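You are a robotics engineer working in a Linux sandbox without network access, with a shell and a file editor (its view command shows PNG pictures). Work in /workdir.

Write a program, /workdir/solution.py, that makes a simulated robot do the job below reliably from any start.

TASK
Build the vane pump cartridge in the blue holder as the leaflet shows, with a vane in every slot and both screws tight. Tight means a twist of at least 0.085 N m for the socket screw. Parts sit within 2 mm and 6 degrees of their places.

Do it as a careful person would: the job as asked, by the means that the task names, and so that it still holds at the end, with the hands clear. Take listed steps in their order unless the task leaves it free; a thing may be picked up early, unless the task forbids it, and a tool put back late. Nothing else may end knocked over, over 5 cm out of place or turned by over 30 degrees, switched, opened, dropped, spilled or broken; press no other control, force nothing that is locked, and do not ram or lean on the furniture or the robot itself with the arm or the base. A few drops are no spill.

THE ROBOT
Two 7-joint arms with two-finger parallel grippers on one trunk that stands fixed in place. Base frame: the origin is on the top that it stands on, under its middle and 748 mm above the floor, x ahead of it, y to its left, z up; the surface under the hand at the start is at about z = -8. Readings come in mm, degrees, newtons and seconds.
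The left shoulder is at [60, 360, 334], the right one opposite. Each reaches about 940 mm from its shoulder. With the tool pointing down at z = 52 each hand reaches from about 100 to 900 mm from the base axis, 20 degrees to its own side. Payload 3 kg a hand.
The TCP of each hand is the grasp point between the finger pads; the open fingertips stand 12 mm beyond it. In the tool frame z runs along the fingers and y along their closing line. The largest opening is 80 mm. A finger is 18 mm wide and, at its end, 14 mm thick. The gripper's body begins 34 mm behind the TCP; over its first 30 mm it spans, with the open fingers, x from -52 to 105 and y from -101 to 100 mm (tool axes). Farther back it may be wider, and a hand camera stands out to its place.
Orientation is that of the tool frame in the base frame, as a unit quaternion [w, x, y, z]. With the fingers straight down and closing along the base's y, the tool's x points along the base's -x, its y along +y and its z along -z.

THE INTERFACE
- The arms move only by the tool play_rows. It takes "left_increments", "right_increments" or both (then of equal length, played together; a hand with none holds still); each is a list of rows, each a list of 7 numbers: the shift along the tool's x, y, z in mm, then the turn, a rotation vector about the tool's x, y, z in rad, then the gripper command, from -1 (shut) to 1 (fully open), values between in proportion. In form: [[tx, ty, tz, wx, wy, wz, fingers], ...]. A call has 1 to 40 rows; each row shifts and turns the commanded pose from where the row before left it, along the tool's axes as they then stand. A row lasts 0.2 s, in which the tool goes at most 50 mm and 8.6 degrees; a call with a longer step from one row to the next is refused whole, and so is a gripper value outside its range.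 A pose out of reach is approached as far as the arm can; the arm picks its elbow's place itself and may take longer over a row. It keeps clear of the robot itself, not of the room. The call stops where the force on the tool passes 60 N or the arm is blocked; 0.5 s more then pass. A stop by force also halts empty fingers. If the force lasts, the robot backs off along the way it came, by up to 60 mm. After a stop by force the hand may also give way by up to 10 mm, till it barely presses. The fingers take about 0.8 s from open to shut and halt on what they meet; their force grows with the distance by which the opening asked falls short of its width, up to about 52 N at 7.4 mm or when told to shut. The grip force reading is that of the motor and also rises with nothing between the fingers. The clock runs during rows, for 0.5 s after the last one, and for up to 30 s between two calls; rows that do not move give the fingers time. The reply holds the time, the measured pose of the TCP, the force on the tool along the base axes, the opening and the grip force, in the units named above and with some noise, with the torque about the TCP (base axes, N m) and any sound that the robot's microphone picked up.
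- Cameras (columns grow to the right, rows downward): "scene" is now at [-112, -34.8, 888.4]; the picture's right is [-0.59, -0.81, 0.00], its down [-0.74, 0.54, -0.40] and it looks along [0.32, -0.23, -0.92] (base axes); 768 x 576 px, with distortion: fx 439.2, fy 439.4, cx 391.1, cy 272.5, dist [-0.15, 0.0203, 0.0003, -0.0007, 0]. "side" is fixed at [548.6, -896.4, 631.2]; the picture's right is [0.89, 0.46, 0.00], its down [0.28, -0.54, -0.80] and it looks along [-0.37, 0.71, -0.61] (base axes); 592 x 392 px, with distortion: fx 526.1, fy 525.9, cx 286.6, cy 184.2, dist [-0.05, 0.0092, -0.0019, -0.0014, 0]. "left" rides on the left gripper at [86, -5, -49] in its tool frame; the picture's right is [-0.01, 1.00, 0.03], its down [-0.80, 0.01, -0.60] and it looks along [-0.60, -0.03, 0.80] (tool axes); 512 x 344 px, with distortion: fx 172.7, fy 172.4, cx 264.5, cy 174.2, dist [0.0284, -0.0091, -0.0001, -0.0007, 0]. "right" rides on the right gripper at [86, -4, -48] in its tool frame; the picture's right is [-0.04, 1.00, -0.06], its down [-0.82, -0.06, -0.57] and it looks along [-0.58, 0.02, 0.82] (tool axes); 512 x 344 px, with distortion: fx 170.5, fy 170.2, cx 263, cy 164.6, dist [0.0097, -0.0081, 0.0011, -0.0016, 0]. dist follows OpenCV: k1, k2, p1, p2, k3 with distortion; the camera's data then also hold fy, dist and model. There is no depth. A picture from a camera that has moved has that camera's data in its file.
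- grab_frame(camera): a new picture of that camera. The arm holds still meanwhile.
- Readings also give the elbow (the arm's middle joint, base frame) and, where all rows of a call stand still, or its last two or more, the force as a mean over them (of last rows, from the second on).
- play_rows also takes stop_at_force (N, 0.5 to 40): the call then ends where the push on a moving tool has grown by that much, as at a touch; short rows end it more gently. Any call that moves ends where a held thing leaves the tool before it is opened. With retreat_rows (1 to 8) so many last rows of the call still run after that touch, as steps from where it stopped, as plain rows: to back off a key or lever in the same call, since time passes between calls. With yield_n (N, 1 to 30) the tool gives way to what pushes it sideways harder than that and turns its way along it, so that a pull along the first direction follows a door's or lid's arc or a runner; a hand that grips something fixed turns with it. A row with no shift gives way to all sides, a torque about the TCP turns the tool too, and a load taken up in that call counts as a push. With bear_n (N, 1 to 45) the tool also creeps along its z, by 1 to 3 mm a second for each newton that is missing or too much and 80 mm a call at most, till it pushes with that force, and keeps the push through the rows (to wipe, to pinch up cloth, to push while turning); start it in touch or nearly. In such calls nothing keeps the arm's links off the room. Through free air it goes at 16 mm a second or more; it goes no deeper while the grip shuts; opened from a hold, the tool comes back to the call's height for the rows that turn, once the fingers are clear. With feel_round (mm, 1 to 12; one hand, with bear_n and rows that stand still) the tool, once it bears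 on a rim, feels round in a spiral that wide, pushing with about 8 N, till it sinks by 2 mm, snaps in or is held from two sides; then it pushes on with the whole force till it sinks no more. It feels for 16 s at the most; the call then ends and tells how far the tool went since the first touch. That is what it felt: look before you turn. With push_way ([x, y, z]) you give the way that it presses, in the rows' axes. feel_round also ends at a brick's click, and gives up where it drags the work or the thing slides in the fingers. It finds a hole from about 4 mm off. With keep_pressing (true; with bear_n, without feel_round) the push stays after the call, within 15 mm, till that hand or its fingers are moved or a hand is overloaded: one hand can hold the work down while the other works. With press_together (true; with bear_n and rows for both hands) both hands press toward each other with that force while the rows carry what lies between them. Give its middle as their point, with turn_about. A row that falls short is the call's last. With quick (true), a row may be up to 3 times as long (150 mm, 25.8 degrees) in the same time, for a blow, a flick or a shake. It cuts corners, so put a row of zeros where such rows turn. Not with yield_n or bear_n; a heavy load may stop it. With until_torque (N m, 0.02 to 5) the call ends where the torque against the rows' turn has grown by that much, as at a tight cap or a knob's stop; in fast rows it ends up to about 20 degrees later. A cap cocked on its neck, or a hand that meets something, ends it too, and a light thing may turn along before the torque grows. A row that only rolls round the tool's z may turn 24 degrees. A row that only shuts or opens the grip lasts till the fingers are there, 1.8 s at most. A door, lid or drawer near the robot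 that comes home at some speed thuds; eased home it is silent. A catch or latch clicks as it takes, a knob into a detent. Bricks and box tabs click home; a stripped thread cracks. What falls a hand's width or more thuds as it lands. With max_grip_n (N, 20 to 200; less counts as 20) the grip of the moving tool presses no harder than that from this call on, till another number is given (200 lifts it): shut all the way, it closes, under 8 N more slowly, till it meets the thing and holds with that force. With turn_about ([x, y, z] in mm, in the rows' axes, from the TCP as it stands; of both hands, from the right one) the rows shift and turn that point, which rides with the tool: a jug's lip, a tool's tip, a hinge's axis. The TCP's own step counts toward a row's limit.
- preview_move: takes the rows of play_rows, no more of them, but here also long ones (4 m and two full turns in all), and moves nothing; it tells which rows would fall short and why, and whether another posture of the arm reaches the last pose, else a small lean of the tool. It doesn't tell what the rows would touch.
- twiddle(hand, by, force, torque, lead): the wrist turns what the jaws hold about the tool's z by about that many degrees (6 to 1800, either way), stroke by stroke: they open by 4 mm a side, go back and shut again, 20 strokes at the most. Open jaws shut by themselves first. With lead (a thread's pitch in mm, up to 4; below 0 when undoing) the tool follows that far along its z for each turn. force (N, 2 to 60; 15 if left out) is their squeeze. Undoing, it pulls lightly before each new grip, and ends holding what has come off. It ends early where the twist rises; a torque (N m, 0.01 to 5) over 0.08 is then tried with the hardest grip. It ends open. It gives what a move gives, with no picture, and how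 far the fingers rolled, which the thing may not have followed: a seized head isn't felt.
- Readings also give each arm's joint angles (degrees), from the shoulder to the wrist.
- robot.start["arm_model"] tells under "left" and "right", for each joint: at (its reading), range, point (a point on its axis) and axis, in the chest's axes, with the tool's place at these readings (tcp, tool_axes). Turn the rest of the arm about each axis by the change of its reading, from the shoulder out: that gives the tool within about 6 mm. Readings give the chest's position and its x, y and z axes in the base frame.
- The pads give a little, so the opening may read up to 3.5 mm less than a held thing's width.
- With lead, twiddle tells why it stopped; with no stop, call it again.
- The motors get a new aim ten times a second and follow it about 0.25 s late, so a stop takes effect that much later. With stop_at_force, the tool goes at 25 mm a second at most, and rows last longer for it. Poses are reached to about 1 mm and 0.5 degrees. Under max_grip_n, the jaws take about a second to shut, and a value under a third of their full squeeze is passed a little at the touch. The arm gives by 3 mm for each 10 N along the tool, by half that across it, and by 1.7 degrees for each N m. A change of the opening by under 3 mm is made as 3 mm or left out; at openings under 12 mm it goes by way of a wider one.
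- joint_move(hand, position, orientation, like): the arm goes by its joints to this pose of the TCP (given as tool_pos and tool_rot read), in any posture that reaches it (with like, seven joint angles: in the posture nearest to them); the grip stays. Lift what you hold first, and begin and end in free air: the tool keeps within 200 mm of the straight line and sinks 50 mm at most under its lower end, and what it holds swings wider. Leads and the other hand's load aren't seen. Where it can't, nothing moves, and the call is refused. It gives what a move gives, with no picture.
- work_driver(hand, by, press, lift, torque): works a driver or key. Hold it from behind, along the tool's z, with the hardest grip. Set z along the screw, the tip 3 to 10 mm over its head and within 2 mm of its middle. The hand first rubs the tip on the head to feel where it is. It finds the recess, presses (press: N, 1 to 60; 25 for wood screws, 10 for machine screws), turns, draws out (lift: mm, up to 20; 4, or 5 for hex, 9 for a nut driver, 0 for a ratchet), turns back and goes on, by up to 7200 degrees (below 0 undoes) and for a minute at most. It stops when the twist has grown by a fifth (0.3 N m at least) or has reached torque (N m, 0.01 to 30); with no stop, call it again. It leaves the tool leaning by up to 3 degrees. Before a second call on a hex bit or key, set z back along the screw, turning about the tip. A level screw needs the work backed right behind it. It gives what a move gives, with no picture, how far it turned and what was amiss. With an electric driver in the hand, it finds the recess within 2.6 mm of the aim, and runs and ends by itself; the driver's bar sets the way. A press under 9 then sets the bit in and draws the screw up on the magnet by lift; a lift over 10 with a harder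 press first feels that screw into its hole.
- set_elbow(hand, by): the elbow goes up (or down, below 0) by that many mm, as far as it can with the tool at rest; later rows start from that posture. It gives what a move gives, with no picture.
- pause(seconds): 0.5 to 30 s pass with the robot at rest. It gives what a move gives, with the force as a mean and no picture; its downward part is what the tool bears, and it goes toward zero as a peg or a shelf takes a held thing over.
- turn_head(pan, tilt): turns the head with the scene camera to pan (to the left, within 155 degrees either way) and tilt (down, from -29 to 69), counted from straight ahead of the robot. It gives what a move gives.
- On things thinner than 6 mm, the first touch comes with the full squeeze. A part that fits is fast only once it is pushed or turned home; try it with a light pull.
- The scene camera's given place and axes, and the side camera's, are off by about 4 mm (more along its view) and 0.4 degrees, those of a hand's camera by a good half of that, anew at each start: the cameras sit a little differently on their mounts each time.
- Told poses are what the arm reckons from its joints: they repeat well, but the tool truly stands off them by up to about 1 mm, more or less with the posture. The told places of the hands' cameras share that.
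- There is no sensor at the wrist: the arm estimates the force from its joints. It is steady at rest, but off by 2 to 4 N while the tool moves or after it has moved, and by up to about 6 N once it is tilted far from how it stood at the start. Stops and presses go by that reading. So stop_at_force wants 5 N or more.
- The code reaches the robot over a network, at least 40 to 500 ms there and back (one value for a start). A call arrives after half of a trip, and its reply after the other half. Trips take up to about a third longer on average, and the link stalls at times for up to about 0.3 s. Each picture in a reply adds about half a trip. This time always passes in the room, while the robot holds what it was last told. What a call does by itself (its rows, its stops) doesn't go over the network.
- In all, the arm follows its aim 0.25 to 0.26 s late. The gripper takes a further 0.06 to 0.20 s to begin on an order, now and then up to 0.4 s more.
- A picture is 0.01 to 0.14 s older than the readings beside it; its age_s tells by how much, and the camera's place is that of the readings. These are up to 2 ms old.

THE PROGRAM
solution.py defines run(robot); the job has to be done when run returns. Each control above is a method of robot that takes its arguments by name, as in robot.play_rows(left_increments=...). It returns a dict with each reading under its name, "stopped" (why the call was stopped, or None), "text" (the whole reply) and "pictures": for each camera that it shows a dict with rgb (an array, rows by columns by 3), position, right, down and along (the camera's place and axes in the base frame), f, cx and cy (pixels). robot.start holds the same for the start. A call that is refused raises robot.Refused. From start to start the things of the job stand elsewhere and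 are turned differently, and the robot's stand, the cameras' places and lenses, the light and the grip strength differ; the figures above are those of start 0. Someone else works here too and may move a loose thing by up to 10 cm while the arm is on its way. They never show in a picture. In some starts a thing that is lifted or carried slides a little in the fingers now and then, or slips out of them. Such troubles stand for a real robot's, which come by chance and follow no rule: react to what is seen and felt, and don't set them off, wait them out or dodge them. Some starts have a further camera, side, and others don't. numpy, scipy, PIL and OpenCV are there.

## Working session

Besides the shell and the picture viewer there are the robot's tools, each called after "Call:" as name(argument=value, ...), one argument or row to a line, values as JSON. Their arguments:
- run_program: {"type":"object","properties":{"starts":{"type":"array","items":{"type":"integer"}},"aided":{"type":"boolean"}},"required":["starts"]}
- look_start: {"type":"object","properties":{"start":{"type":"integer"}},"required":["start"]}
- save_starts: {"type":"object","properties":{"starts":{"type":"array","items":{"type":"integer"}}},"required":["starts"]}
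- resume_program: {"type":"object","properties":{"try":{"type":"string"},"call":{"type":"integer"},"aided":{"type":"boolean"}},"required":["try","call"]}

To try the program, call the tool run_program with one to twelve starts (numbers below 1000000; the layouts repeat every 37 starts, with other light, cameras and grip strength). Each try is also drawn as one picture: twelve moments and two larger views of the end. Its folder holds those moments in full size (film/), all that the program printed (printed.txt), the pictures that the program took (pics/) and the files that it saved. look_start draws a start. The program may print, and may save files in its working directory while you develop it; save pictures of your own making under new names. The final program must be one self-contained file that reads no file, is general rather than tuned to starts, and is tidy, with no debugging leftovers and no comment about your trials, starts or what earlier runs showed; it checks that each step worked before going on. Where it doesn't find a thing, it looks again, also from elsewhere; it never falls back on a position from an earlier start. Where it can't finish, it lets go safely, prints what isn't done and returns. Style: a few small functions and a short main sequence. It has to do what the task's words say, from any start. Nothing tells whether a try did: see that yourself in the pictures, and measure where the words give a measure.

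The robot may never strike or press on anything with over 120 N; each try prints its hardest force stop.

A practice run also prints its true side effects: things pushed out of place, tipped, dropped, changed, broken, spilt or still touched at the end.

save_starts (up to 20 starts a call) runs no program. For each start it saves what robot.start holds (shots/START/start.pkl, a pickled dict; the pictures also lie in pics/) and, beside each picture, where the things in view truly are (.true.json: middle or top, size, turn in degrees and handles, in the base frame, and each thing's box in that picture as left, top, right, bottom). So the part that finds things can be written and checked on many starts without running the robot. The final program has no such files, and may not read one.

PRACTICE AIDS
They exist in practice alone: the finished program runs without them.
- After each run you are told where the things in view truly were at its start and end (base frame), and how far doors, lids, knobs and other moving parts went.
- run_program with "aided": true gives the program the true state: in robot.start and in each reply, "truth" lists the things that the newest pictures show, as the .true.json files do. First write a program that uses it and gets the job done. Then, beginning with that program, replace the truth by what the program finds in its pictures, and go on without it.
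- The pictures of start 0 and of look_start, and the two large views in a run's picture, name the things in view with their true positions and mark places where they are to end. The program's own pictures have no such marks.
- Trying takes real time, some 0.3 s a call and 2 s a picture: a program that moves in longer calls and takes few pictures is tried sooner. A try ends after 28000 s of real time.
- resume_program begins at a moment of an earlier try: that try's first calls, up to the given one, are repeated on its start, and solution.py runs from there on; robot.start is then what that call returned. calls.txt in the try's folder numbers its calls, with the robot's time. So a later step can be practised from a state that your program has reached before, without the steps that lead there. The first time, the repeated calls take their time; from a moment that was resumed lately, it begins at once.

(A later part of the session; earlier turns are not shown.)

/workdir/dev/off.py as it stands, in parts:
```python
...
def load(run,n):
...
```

View /workdir/out/m2.png

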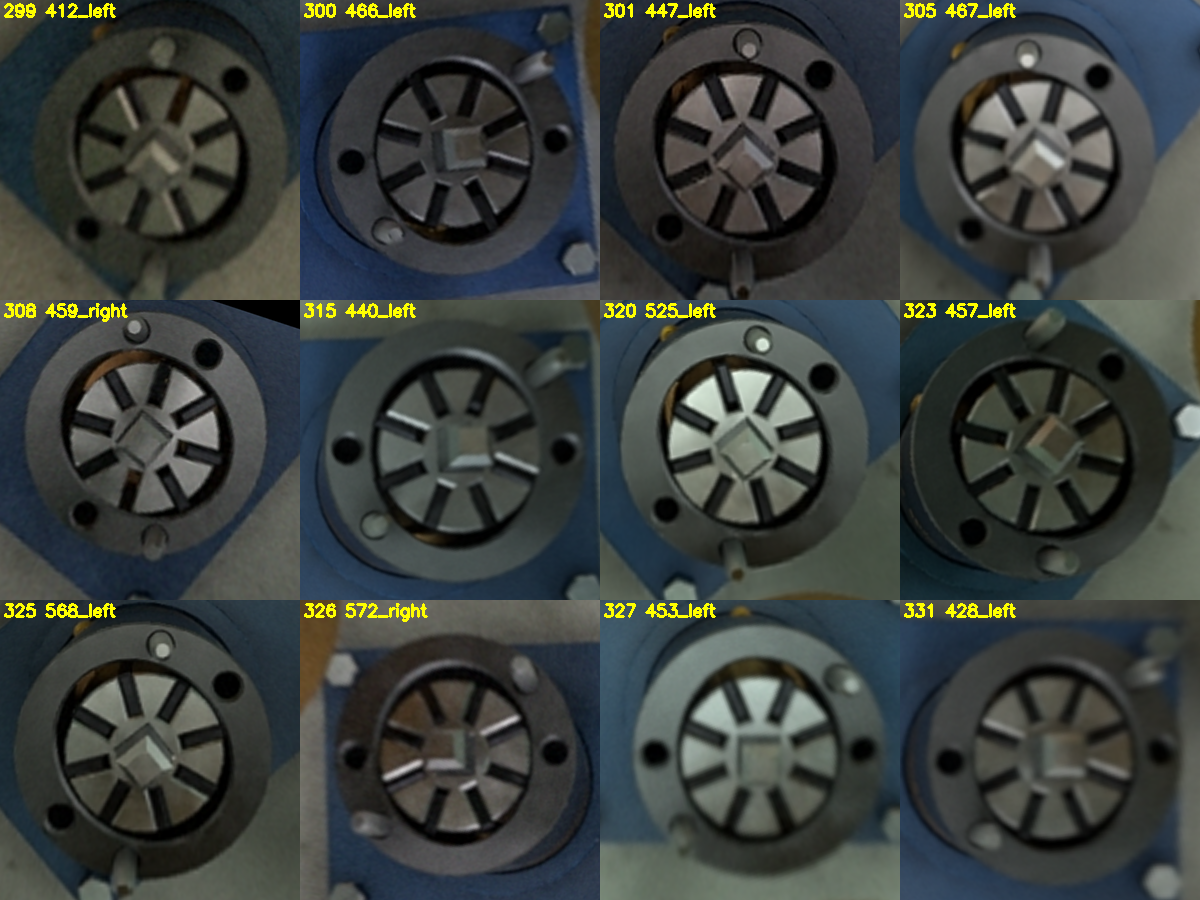

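View /workdir/out/m3.png

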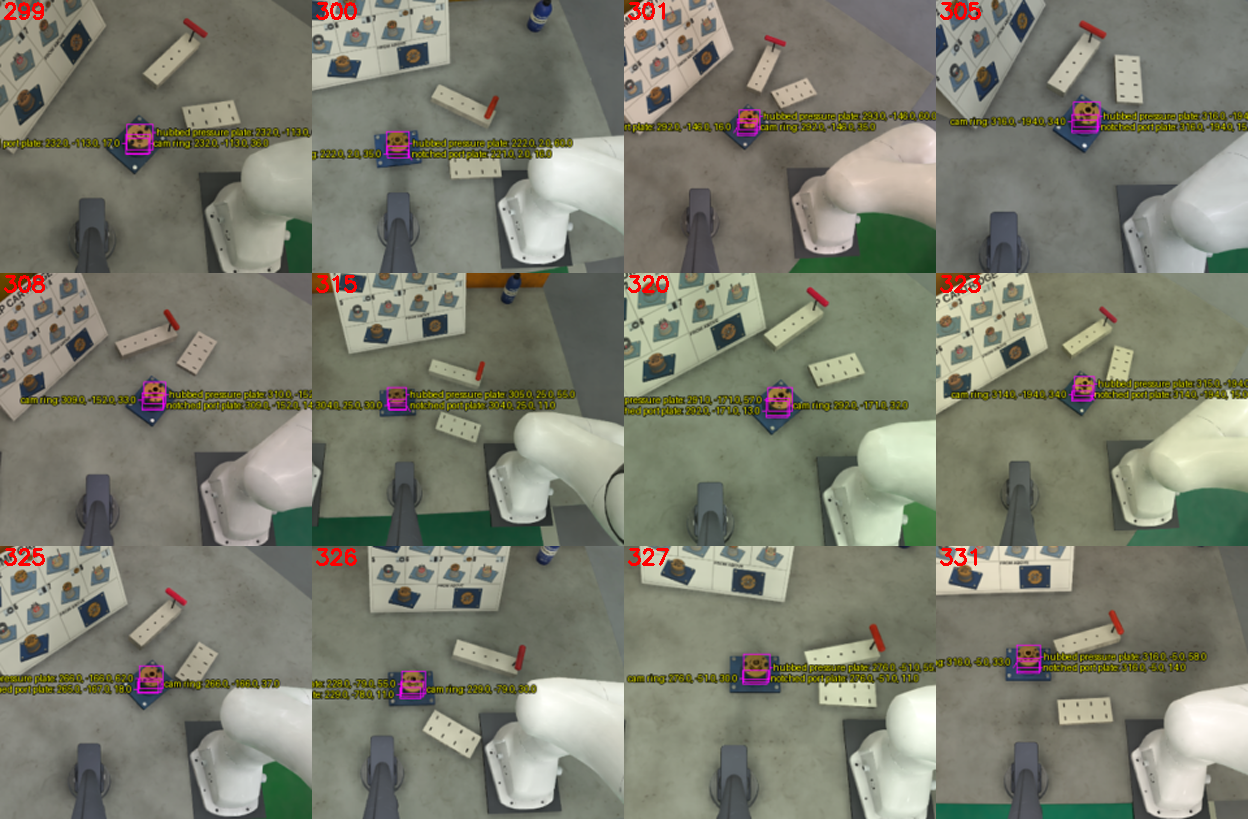

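```bash
cd /workdir && cmp solution.py out/final_v2.py && echo same && ls runs | grep 063 && ls runs/063_start308 && ls runs/063_start308/pics | grep png | tail -40 && cat runs/063_start308/printed.txt | tail -30 && cat dev/m2.py
```

```text
same
063_start299
063_start300
063_start301
063_start305
063_start308
063_start315
063_start320
063_start323
063_start325
063_start326
063_start327
063_start331
calls.txt
film
film.png
pics
printed.txt
solution.py
283_right.png
296_right.png
305_right.png
323_right.png
333_right.png
344_right.png
354_right.png
367_right.png
378_right.png
390_right.png
399_right.png
420_left.png
429_left.png
449_right.png
459_right.png
489_left.png
498_left.png
513_left.png
520_right.png
530_right.png
552_left.png
562_left.png
581_right.png
591_right.png
614_right.png
635_right.png
654_right.png
672_right.png
703_right.png
726_right.png
744_right.png
766_right.png
788_right.png
811_right.png
832_right.png
852_right.png
876_right.png
897_right.png
920_right.png
988_right.png
import sys,cv2,numpy as np,glob,json,re
# for each try: the last hand picture over the holder in which the ring's top is not yet covered by brass
ends={259:(276,-218,42),261:(310,-22,40),265:(300,20,42),269:(283,-55,42),270:(270,-138,46),272:(303,-15,44),273:(225,-136,45),275:(314,-42,42),277:(283,-133,45),282:(253,8,43),285:(295,-40,43),291:(290,-176,41)}
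if len(sys.argv)>2: ends=eval(sys.argv[2])
tiles=[]
for n,c in ends.items():
    d=f'/workdir/runs/{sys.argv[1]}_start{n}'
    fs=sorted([f for f in glob.glob(d+'/pics/*.png') if 'scene' not in f and 'side' not in f],key=lambda f:int(f.split('/')[-1].split('_')[0]))
    best=None
    for f in fs:
        j=json.load(open(f[:-3]+'json'));R=np.array([j['right'],j['down'],j['along']]);p=np.array(j['position'])
        if np.linalg.norm(p-c)>150: continue
        g=np.moveaxis(np.mgrid[36:-36:300j,36:-36:300j,0:1],0,-1)[:,:,0]+c
        q=(g-p)@R.T;u=(q[...,:2]/q[...,2:]*j.get('f',j.get('fx'))+[j['cx'],j['cy']]).astype('f4')
        im=cv2.remap(cv2.imread(f),u[...,0],u[...,1],cv2.INTER_CUBIC)
        b,gr,r=np.moveaxis(im[90:210,90:210]+1.,-1,0)
        if ((r>1.4*b)).mean()<0.25 and im[90:210,90:210].min(-1).mean()>40: best=im,f
    im,f=best;cv2.putText(im,f'{n} {f.split("/")[-1][:-4]}',(3,16),0,0.55,(0,255,255),2);tiles.append(im)
tiles+=[tiles[0]*0]*(-len(tiles)%4)
cv2.imwrite('/workdir/out/m2.png',np.vstack([np.hstack(tiles[i:i+4]) for i in range(0,len(tiles),4)]))
```

```bash
cd /workdir && sed -n 440,520p runs/063_start308/calls.txt | cut -c1-200; ls runs/063_start308/film
```

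```text
440 751.9 s preview_move
441 753.4 s play_rows
442 754.9 s play_rows
443 757.8 s play_rows
444 759.8 s play_rows
445 761.4 s play_rows
446 761.8 s preview_move
447 765.1 s play_rows
448 765.5 s grab_frame
449 766.1 s preview_move
450 767.6 s play_rows
451 769.5 s play_rows
452 770.6 s play_rows
453 771.7 s play_rows
454 772.8 s play_rows
455 773.9 s play_rows
456 775.0 s play_rows
457 776.6 s play_rows
458 778.3 s play_rows
459 779.5 s play_rows
460 780.0 s preview_move
461 781.5 s play_rows
462 781.9 s grab_frame
463 782.6 s preview_move
464 786.5 s play_rows
465 789.3 s play_rows
466 791.2 s play_rows
467 791.5 s preview_move
468 797.0 s play_rows
469 797.4 s grab_frame
470 798.0 s preview_move
471 799.7 s play_rows
472 801.3 s play_rows
473 803.6 s play_rows
474 804.7 s play_rows
475 806.6 s play_rows
476 808.3 s play_rows
477 808.8 s preview_move
478 811.9 s play_rows
479 812.3 s grab_frame
480 812.9 s preview_move
481 814.6 s play_rows
482 817.5 s play_rows
483 818.6 s play_rows
484 819.8 s play_rows
485 820.9 s play_rows
486 824.4 s play_rows
487 826.3 s play_rows
488 828.0 s play_rows
489 829.7 s play_rows
490 831.0 s play_rows
491 833.2 s play_rows
492 834.7 s play_rows
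493 835.1 s preview_move
494 840.5 s play_rows
495 841.8 s set_elbow
496 843.9 s play_rows
497 846.4 s play_rows
498 846.8 s preview_move
499 851.3 s play_rows
500 851.7 s grab_frame
501 852.4 s preview_move
502 853.9 s play_rows
503 855.4 s play_rows
504 857.9 s play_rows
505 859.6 s play_rows
506 861.3 s play_rows
507 861.7 s preview_move
508 864.6 s play_rows
509 865.0 s grab_frame
510 865.6 s preview_move
511 867.3 s play_rows
512 870.2 s play_rows
513 871.3 s play_rows
514 872.5 s play_rows
515 876.0 s play_rows
516 877.9 s play_rows
517 879.6 s play_rows
518 881.5 s play_rows
519 882.9 s play_rows
520 885.0 s play_rows
00_0s.png
01_74s.png
02_122s.png
03_251s.png
04_484s.png
05_740s.png
06_910s.png
07_1257s.png
08_1729s.png
09_2247s.png
10_2492s.png
11_2806s.png
```

```bash
cd /workdir && cat > dev/m308.py <<'E'
import cv2,numpy as np,json
c=np.array([309,-152,45.])
d='/workdir/runs/063_start308/pics/'
names=['399_right','429_left','459_right','489_left','498_left','513_left','520_right','530_right','552_left','562_left','581_right','591_right']
tiles=[];full=[]
for n in names:
    j=json.load(open(d+n+'.json'));R=np.array([j['right'],j['down'],j['along']]);p=np.array(j['position'])
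    src=cv2.imread(d+n+'.png')
    g=np.moveaxis(np.mgrid[36:-36:400j,36:-36:400j,0:1],0,-1)[:,:,0]+c
    q=(g-p)@R.T;u=(q[...,:2]/q[...,2:]*j.get('f',j.get('fx'))+[j['cx'],j['cy']]).astype('f4')
    im=cv2.remap(src,u[...,0],u[...,1],cv2.INTER_CUBIC)
    cv2.putText(im,f'{n} d={np.linalg.norm(p-c):.0f}',(3,16),0,0.55,(0,255,255),2);tiles.append(im)
cv2.imwrite('/workdir/out/m308.png',np.vstack([np.hstack(tiles[i:i+4]) for i in range(0,len(tiles),4)]))
E
python dev/m308.py; cat runs/063_start308/printed.txt | head; ls runs/063_start308/pics | grep png | tr '\n' ' '
```

```text
000_left.png 000_right.png 000_scene.png 000_side.png 005_scene.png 012_left.png 016_left.png 021_left.png 031_right.png 036_right.png 040_right.png 046_right.png 057_right.png 075_right.png 079_right.png 090_right.png 1060_right.png 1087_right.png 1109_right.png 1149_right.png 117_left.png 1188_right.png 1213_right.png 1231_right.png 1252_right.png 1272_right.png 128_left.png 1295_right.png 1316_right.png 1335_right.png 1356_right.png 1378_right.png 1399_right.png 1423_right.png 1463_right.png 148_left.png 1512_right.png 151_left.png 162_left.png 179_left.png 190_right.png 201_right.png 227_scene.png 231_right.png 234_right.png 239_right.png 242_right.png 245_right.png 255_right.png 270_right.png 274_right.png 283_right.png 296_right.png 305_right.png 323_right.png 333_right.png 344_right.png 354_right.png 367_right.png 378_right.png 390_right.png 399_right.png 420_left.png 429_left.png 449_right.png 459_right.png 489_left.png 498_left.png 513_left.png 520_right.png 530_right.png 552_left.png 562_left.png 581_right.png 591_right.png 614_right.png 635_right.png 654_right.png 672_right.png 703_right.png 726_right.png 744_right.png 766_right.png 788_right.png 811_right.png 832_right.png 852_right.png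 876_right.png 897_right.png 920_right.png 988_right.png 
```

View /workdir/out/m308.png

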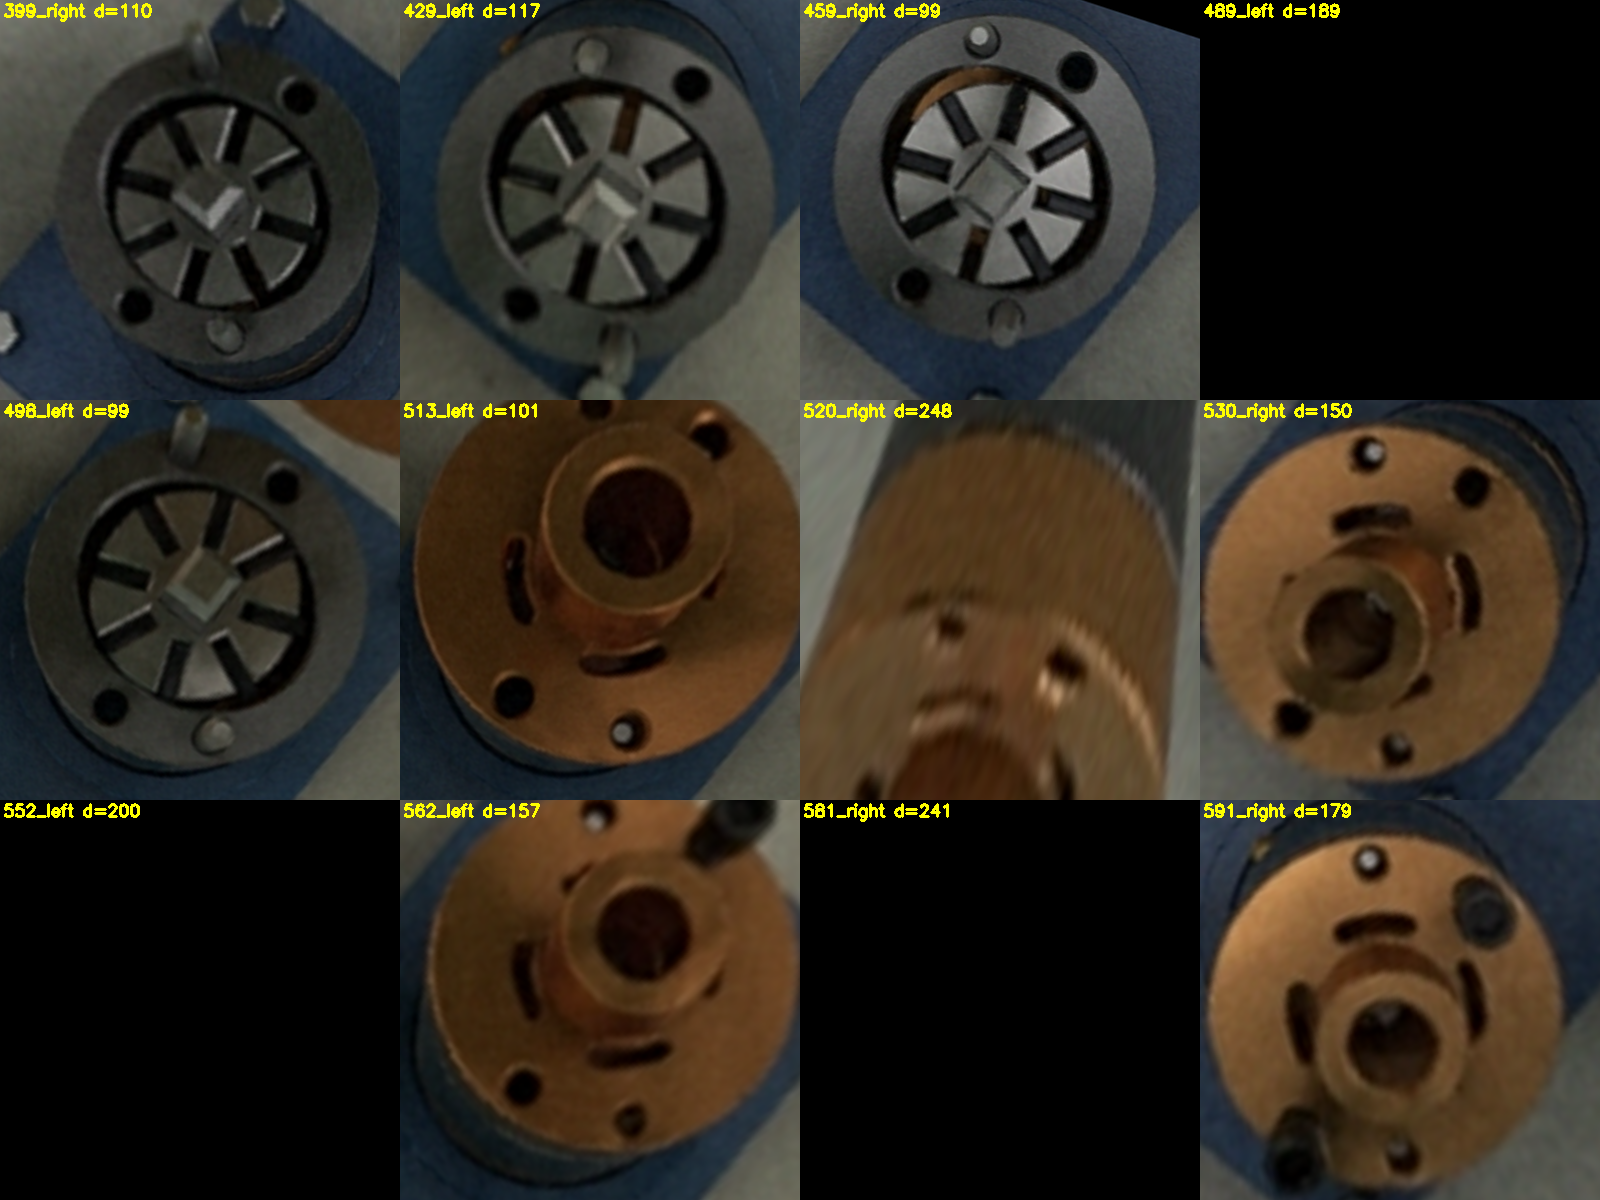

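```bash
cd /workdir && cat > dev/m308b.py <<'E'
import cv2,numpy as np,json
c=np.array([309,-152,45.])
d='/workdir/runs/063_start308/pics/'
tiles=[]
for n in ['429_left','459_right','498_left']:
    j=json.load(open(d+n+'.json'));R=np.array([j['right'],j['down'],j['along']]);p=np.array(j['position'])
    g=np.moveaxis(np.mgrid[24:-24:600j,24:-24:600j,0:1],0,-1)[:,:,0]+c
    q=(g-p)@R.T;u=(q[...,:2]/q[...,2:]*j.get('f',j.get('fx'))+[j['cx'],j['cy']]).astype('f4')
    im=cv2.remap(cv2.imread(d+n+'.png'),u[...,0],u[...,1],cv2.INTER_CUBIC)
    im=(np.clip(im/np.percentile(im,97),0,1)**0.7*255).astype('u1')
    cv2.putText(im,n,(3,20),0,0.7,(0,255,255),2);tiles.append(im)
cv2.imwrite('/workdir/out/m308b.png',np.hstack(tiles))
E
python dev/m308b.py
```

```text
(no output)
```

View /workdir/out/m308b.png

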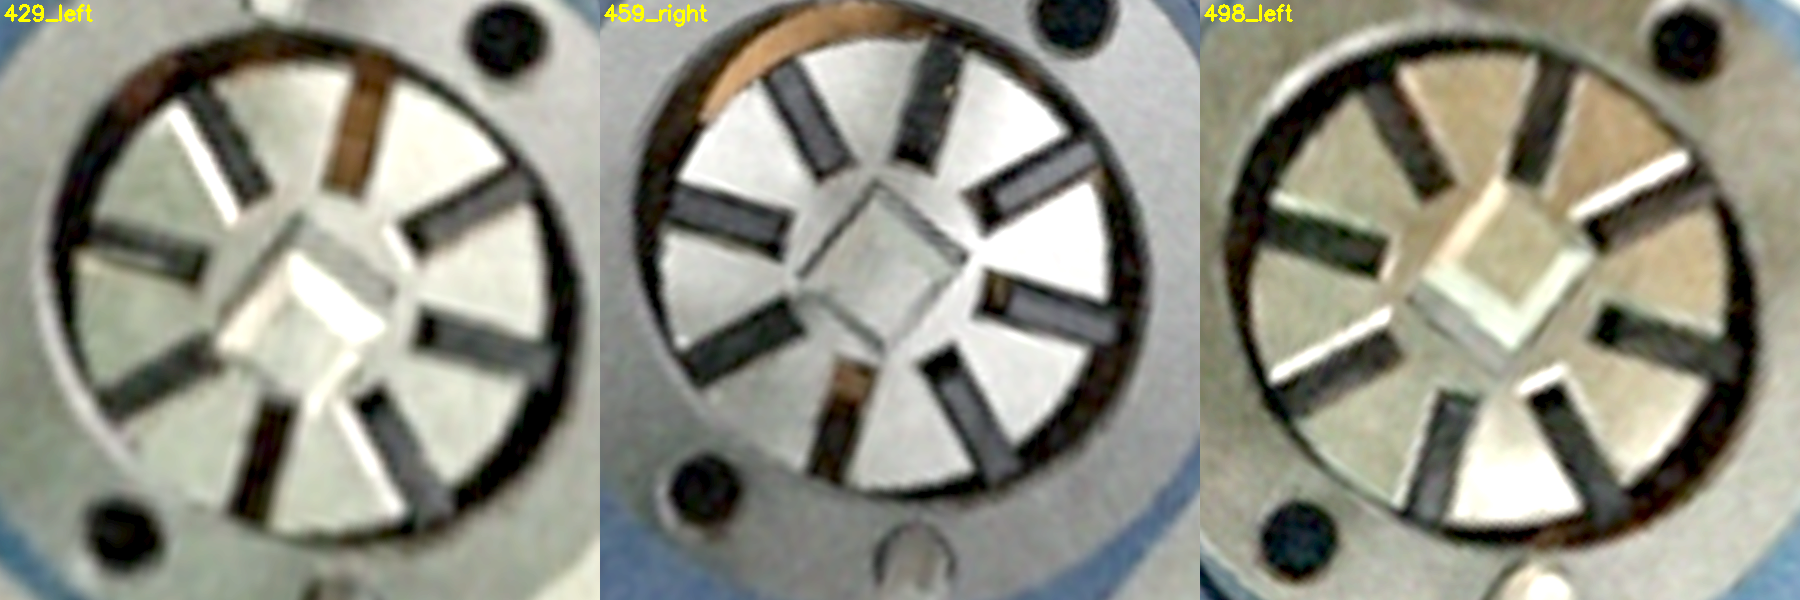

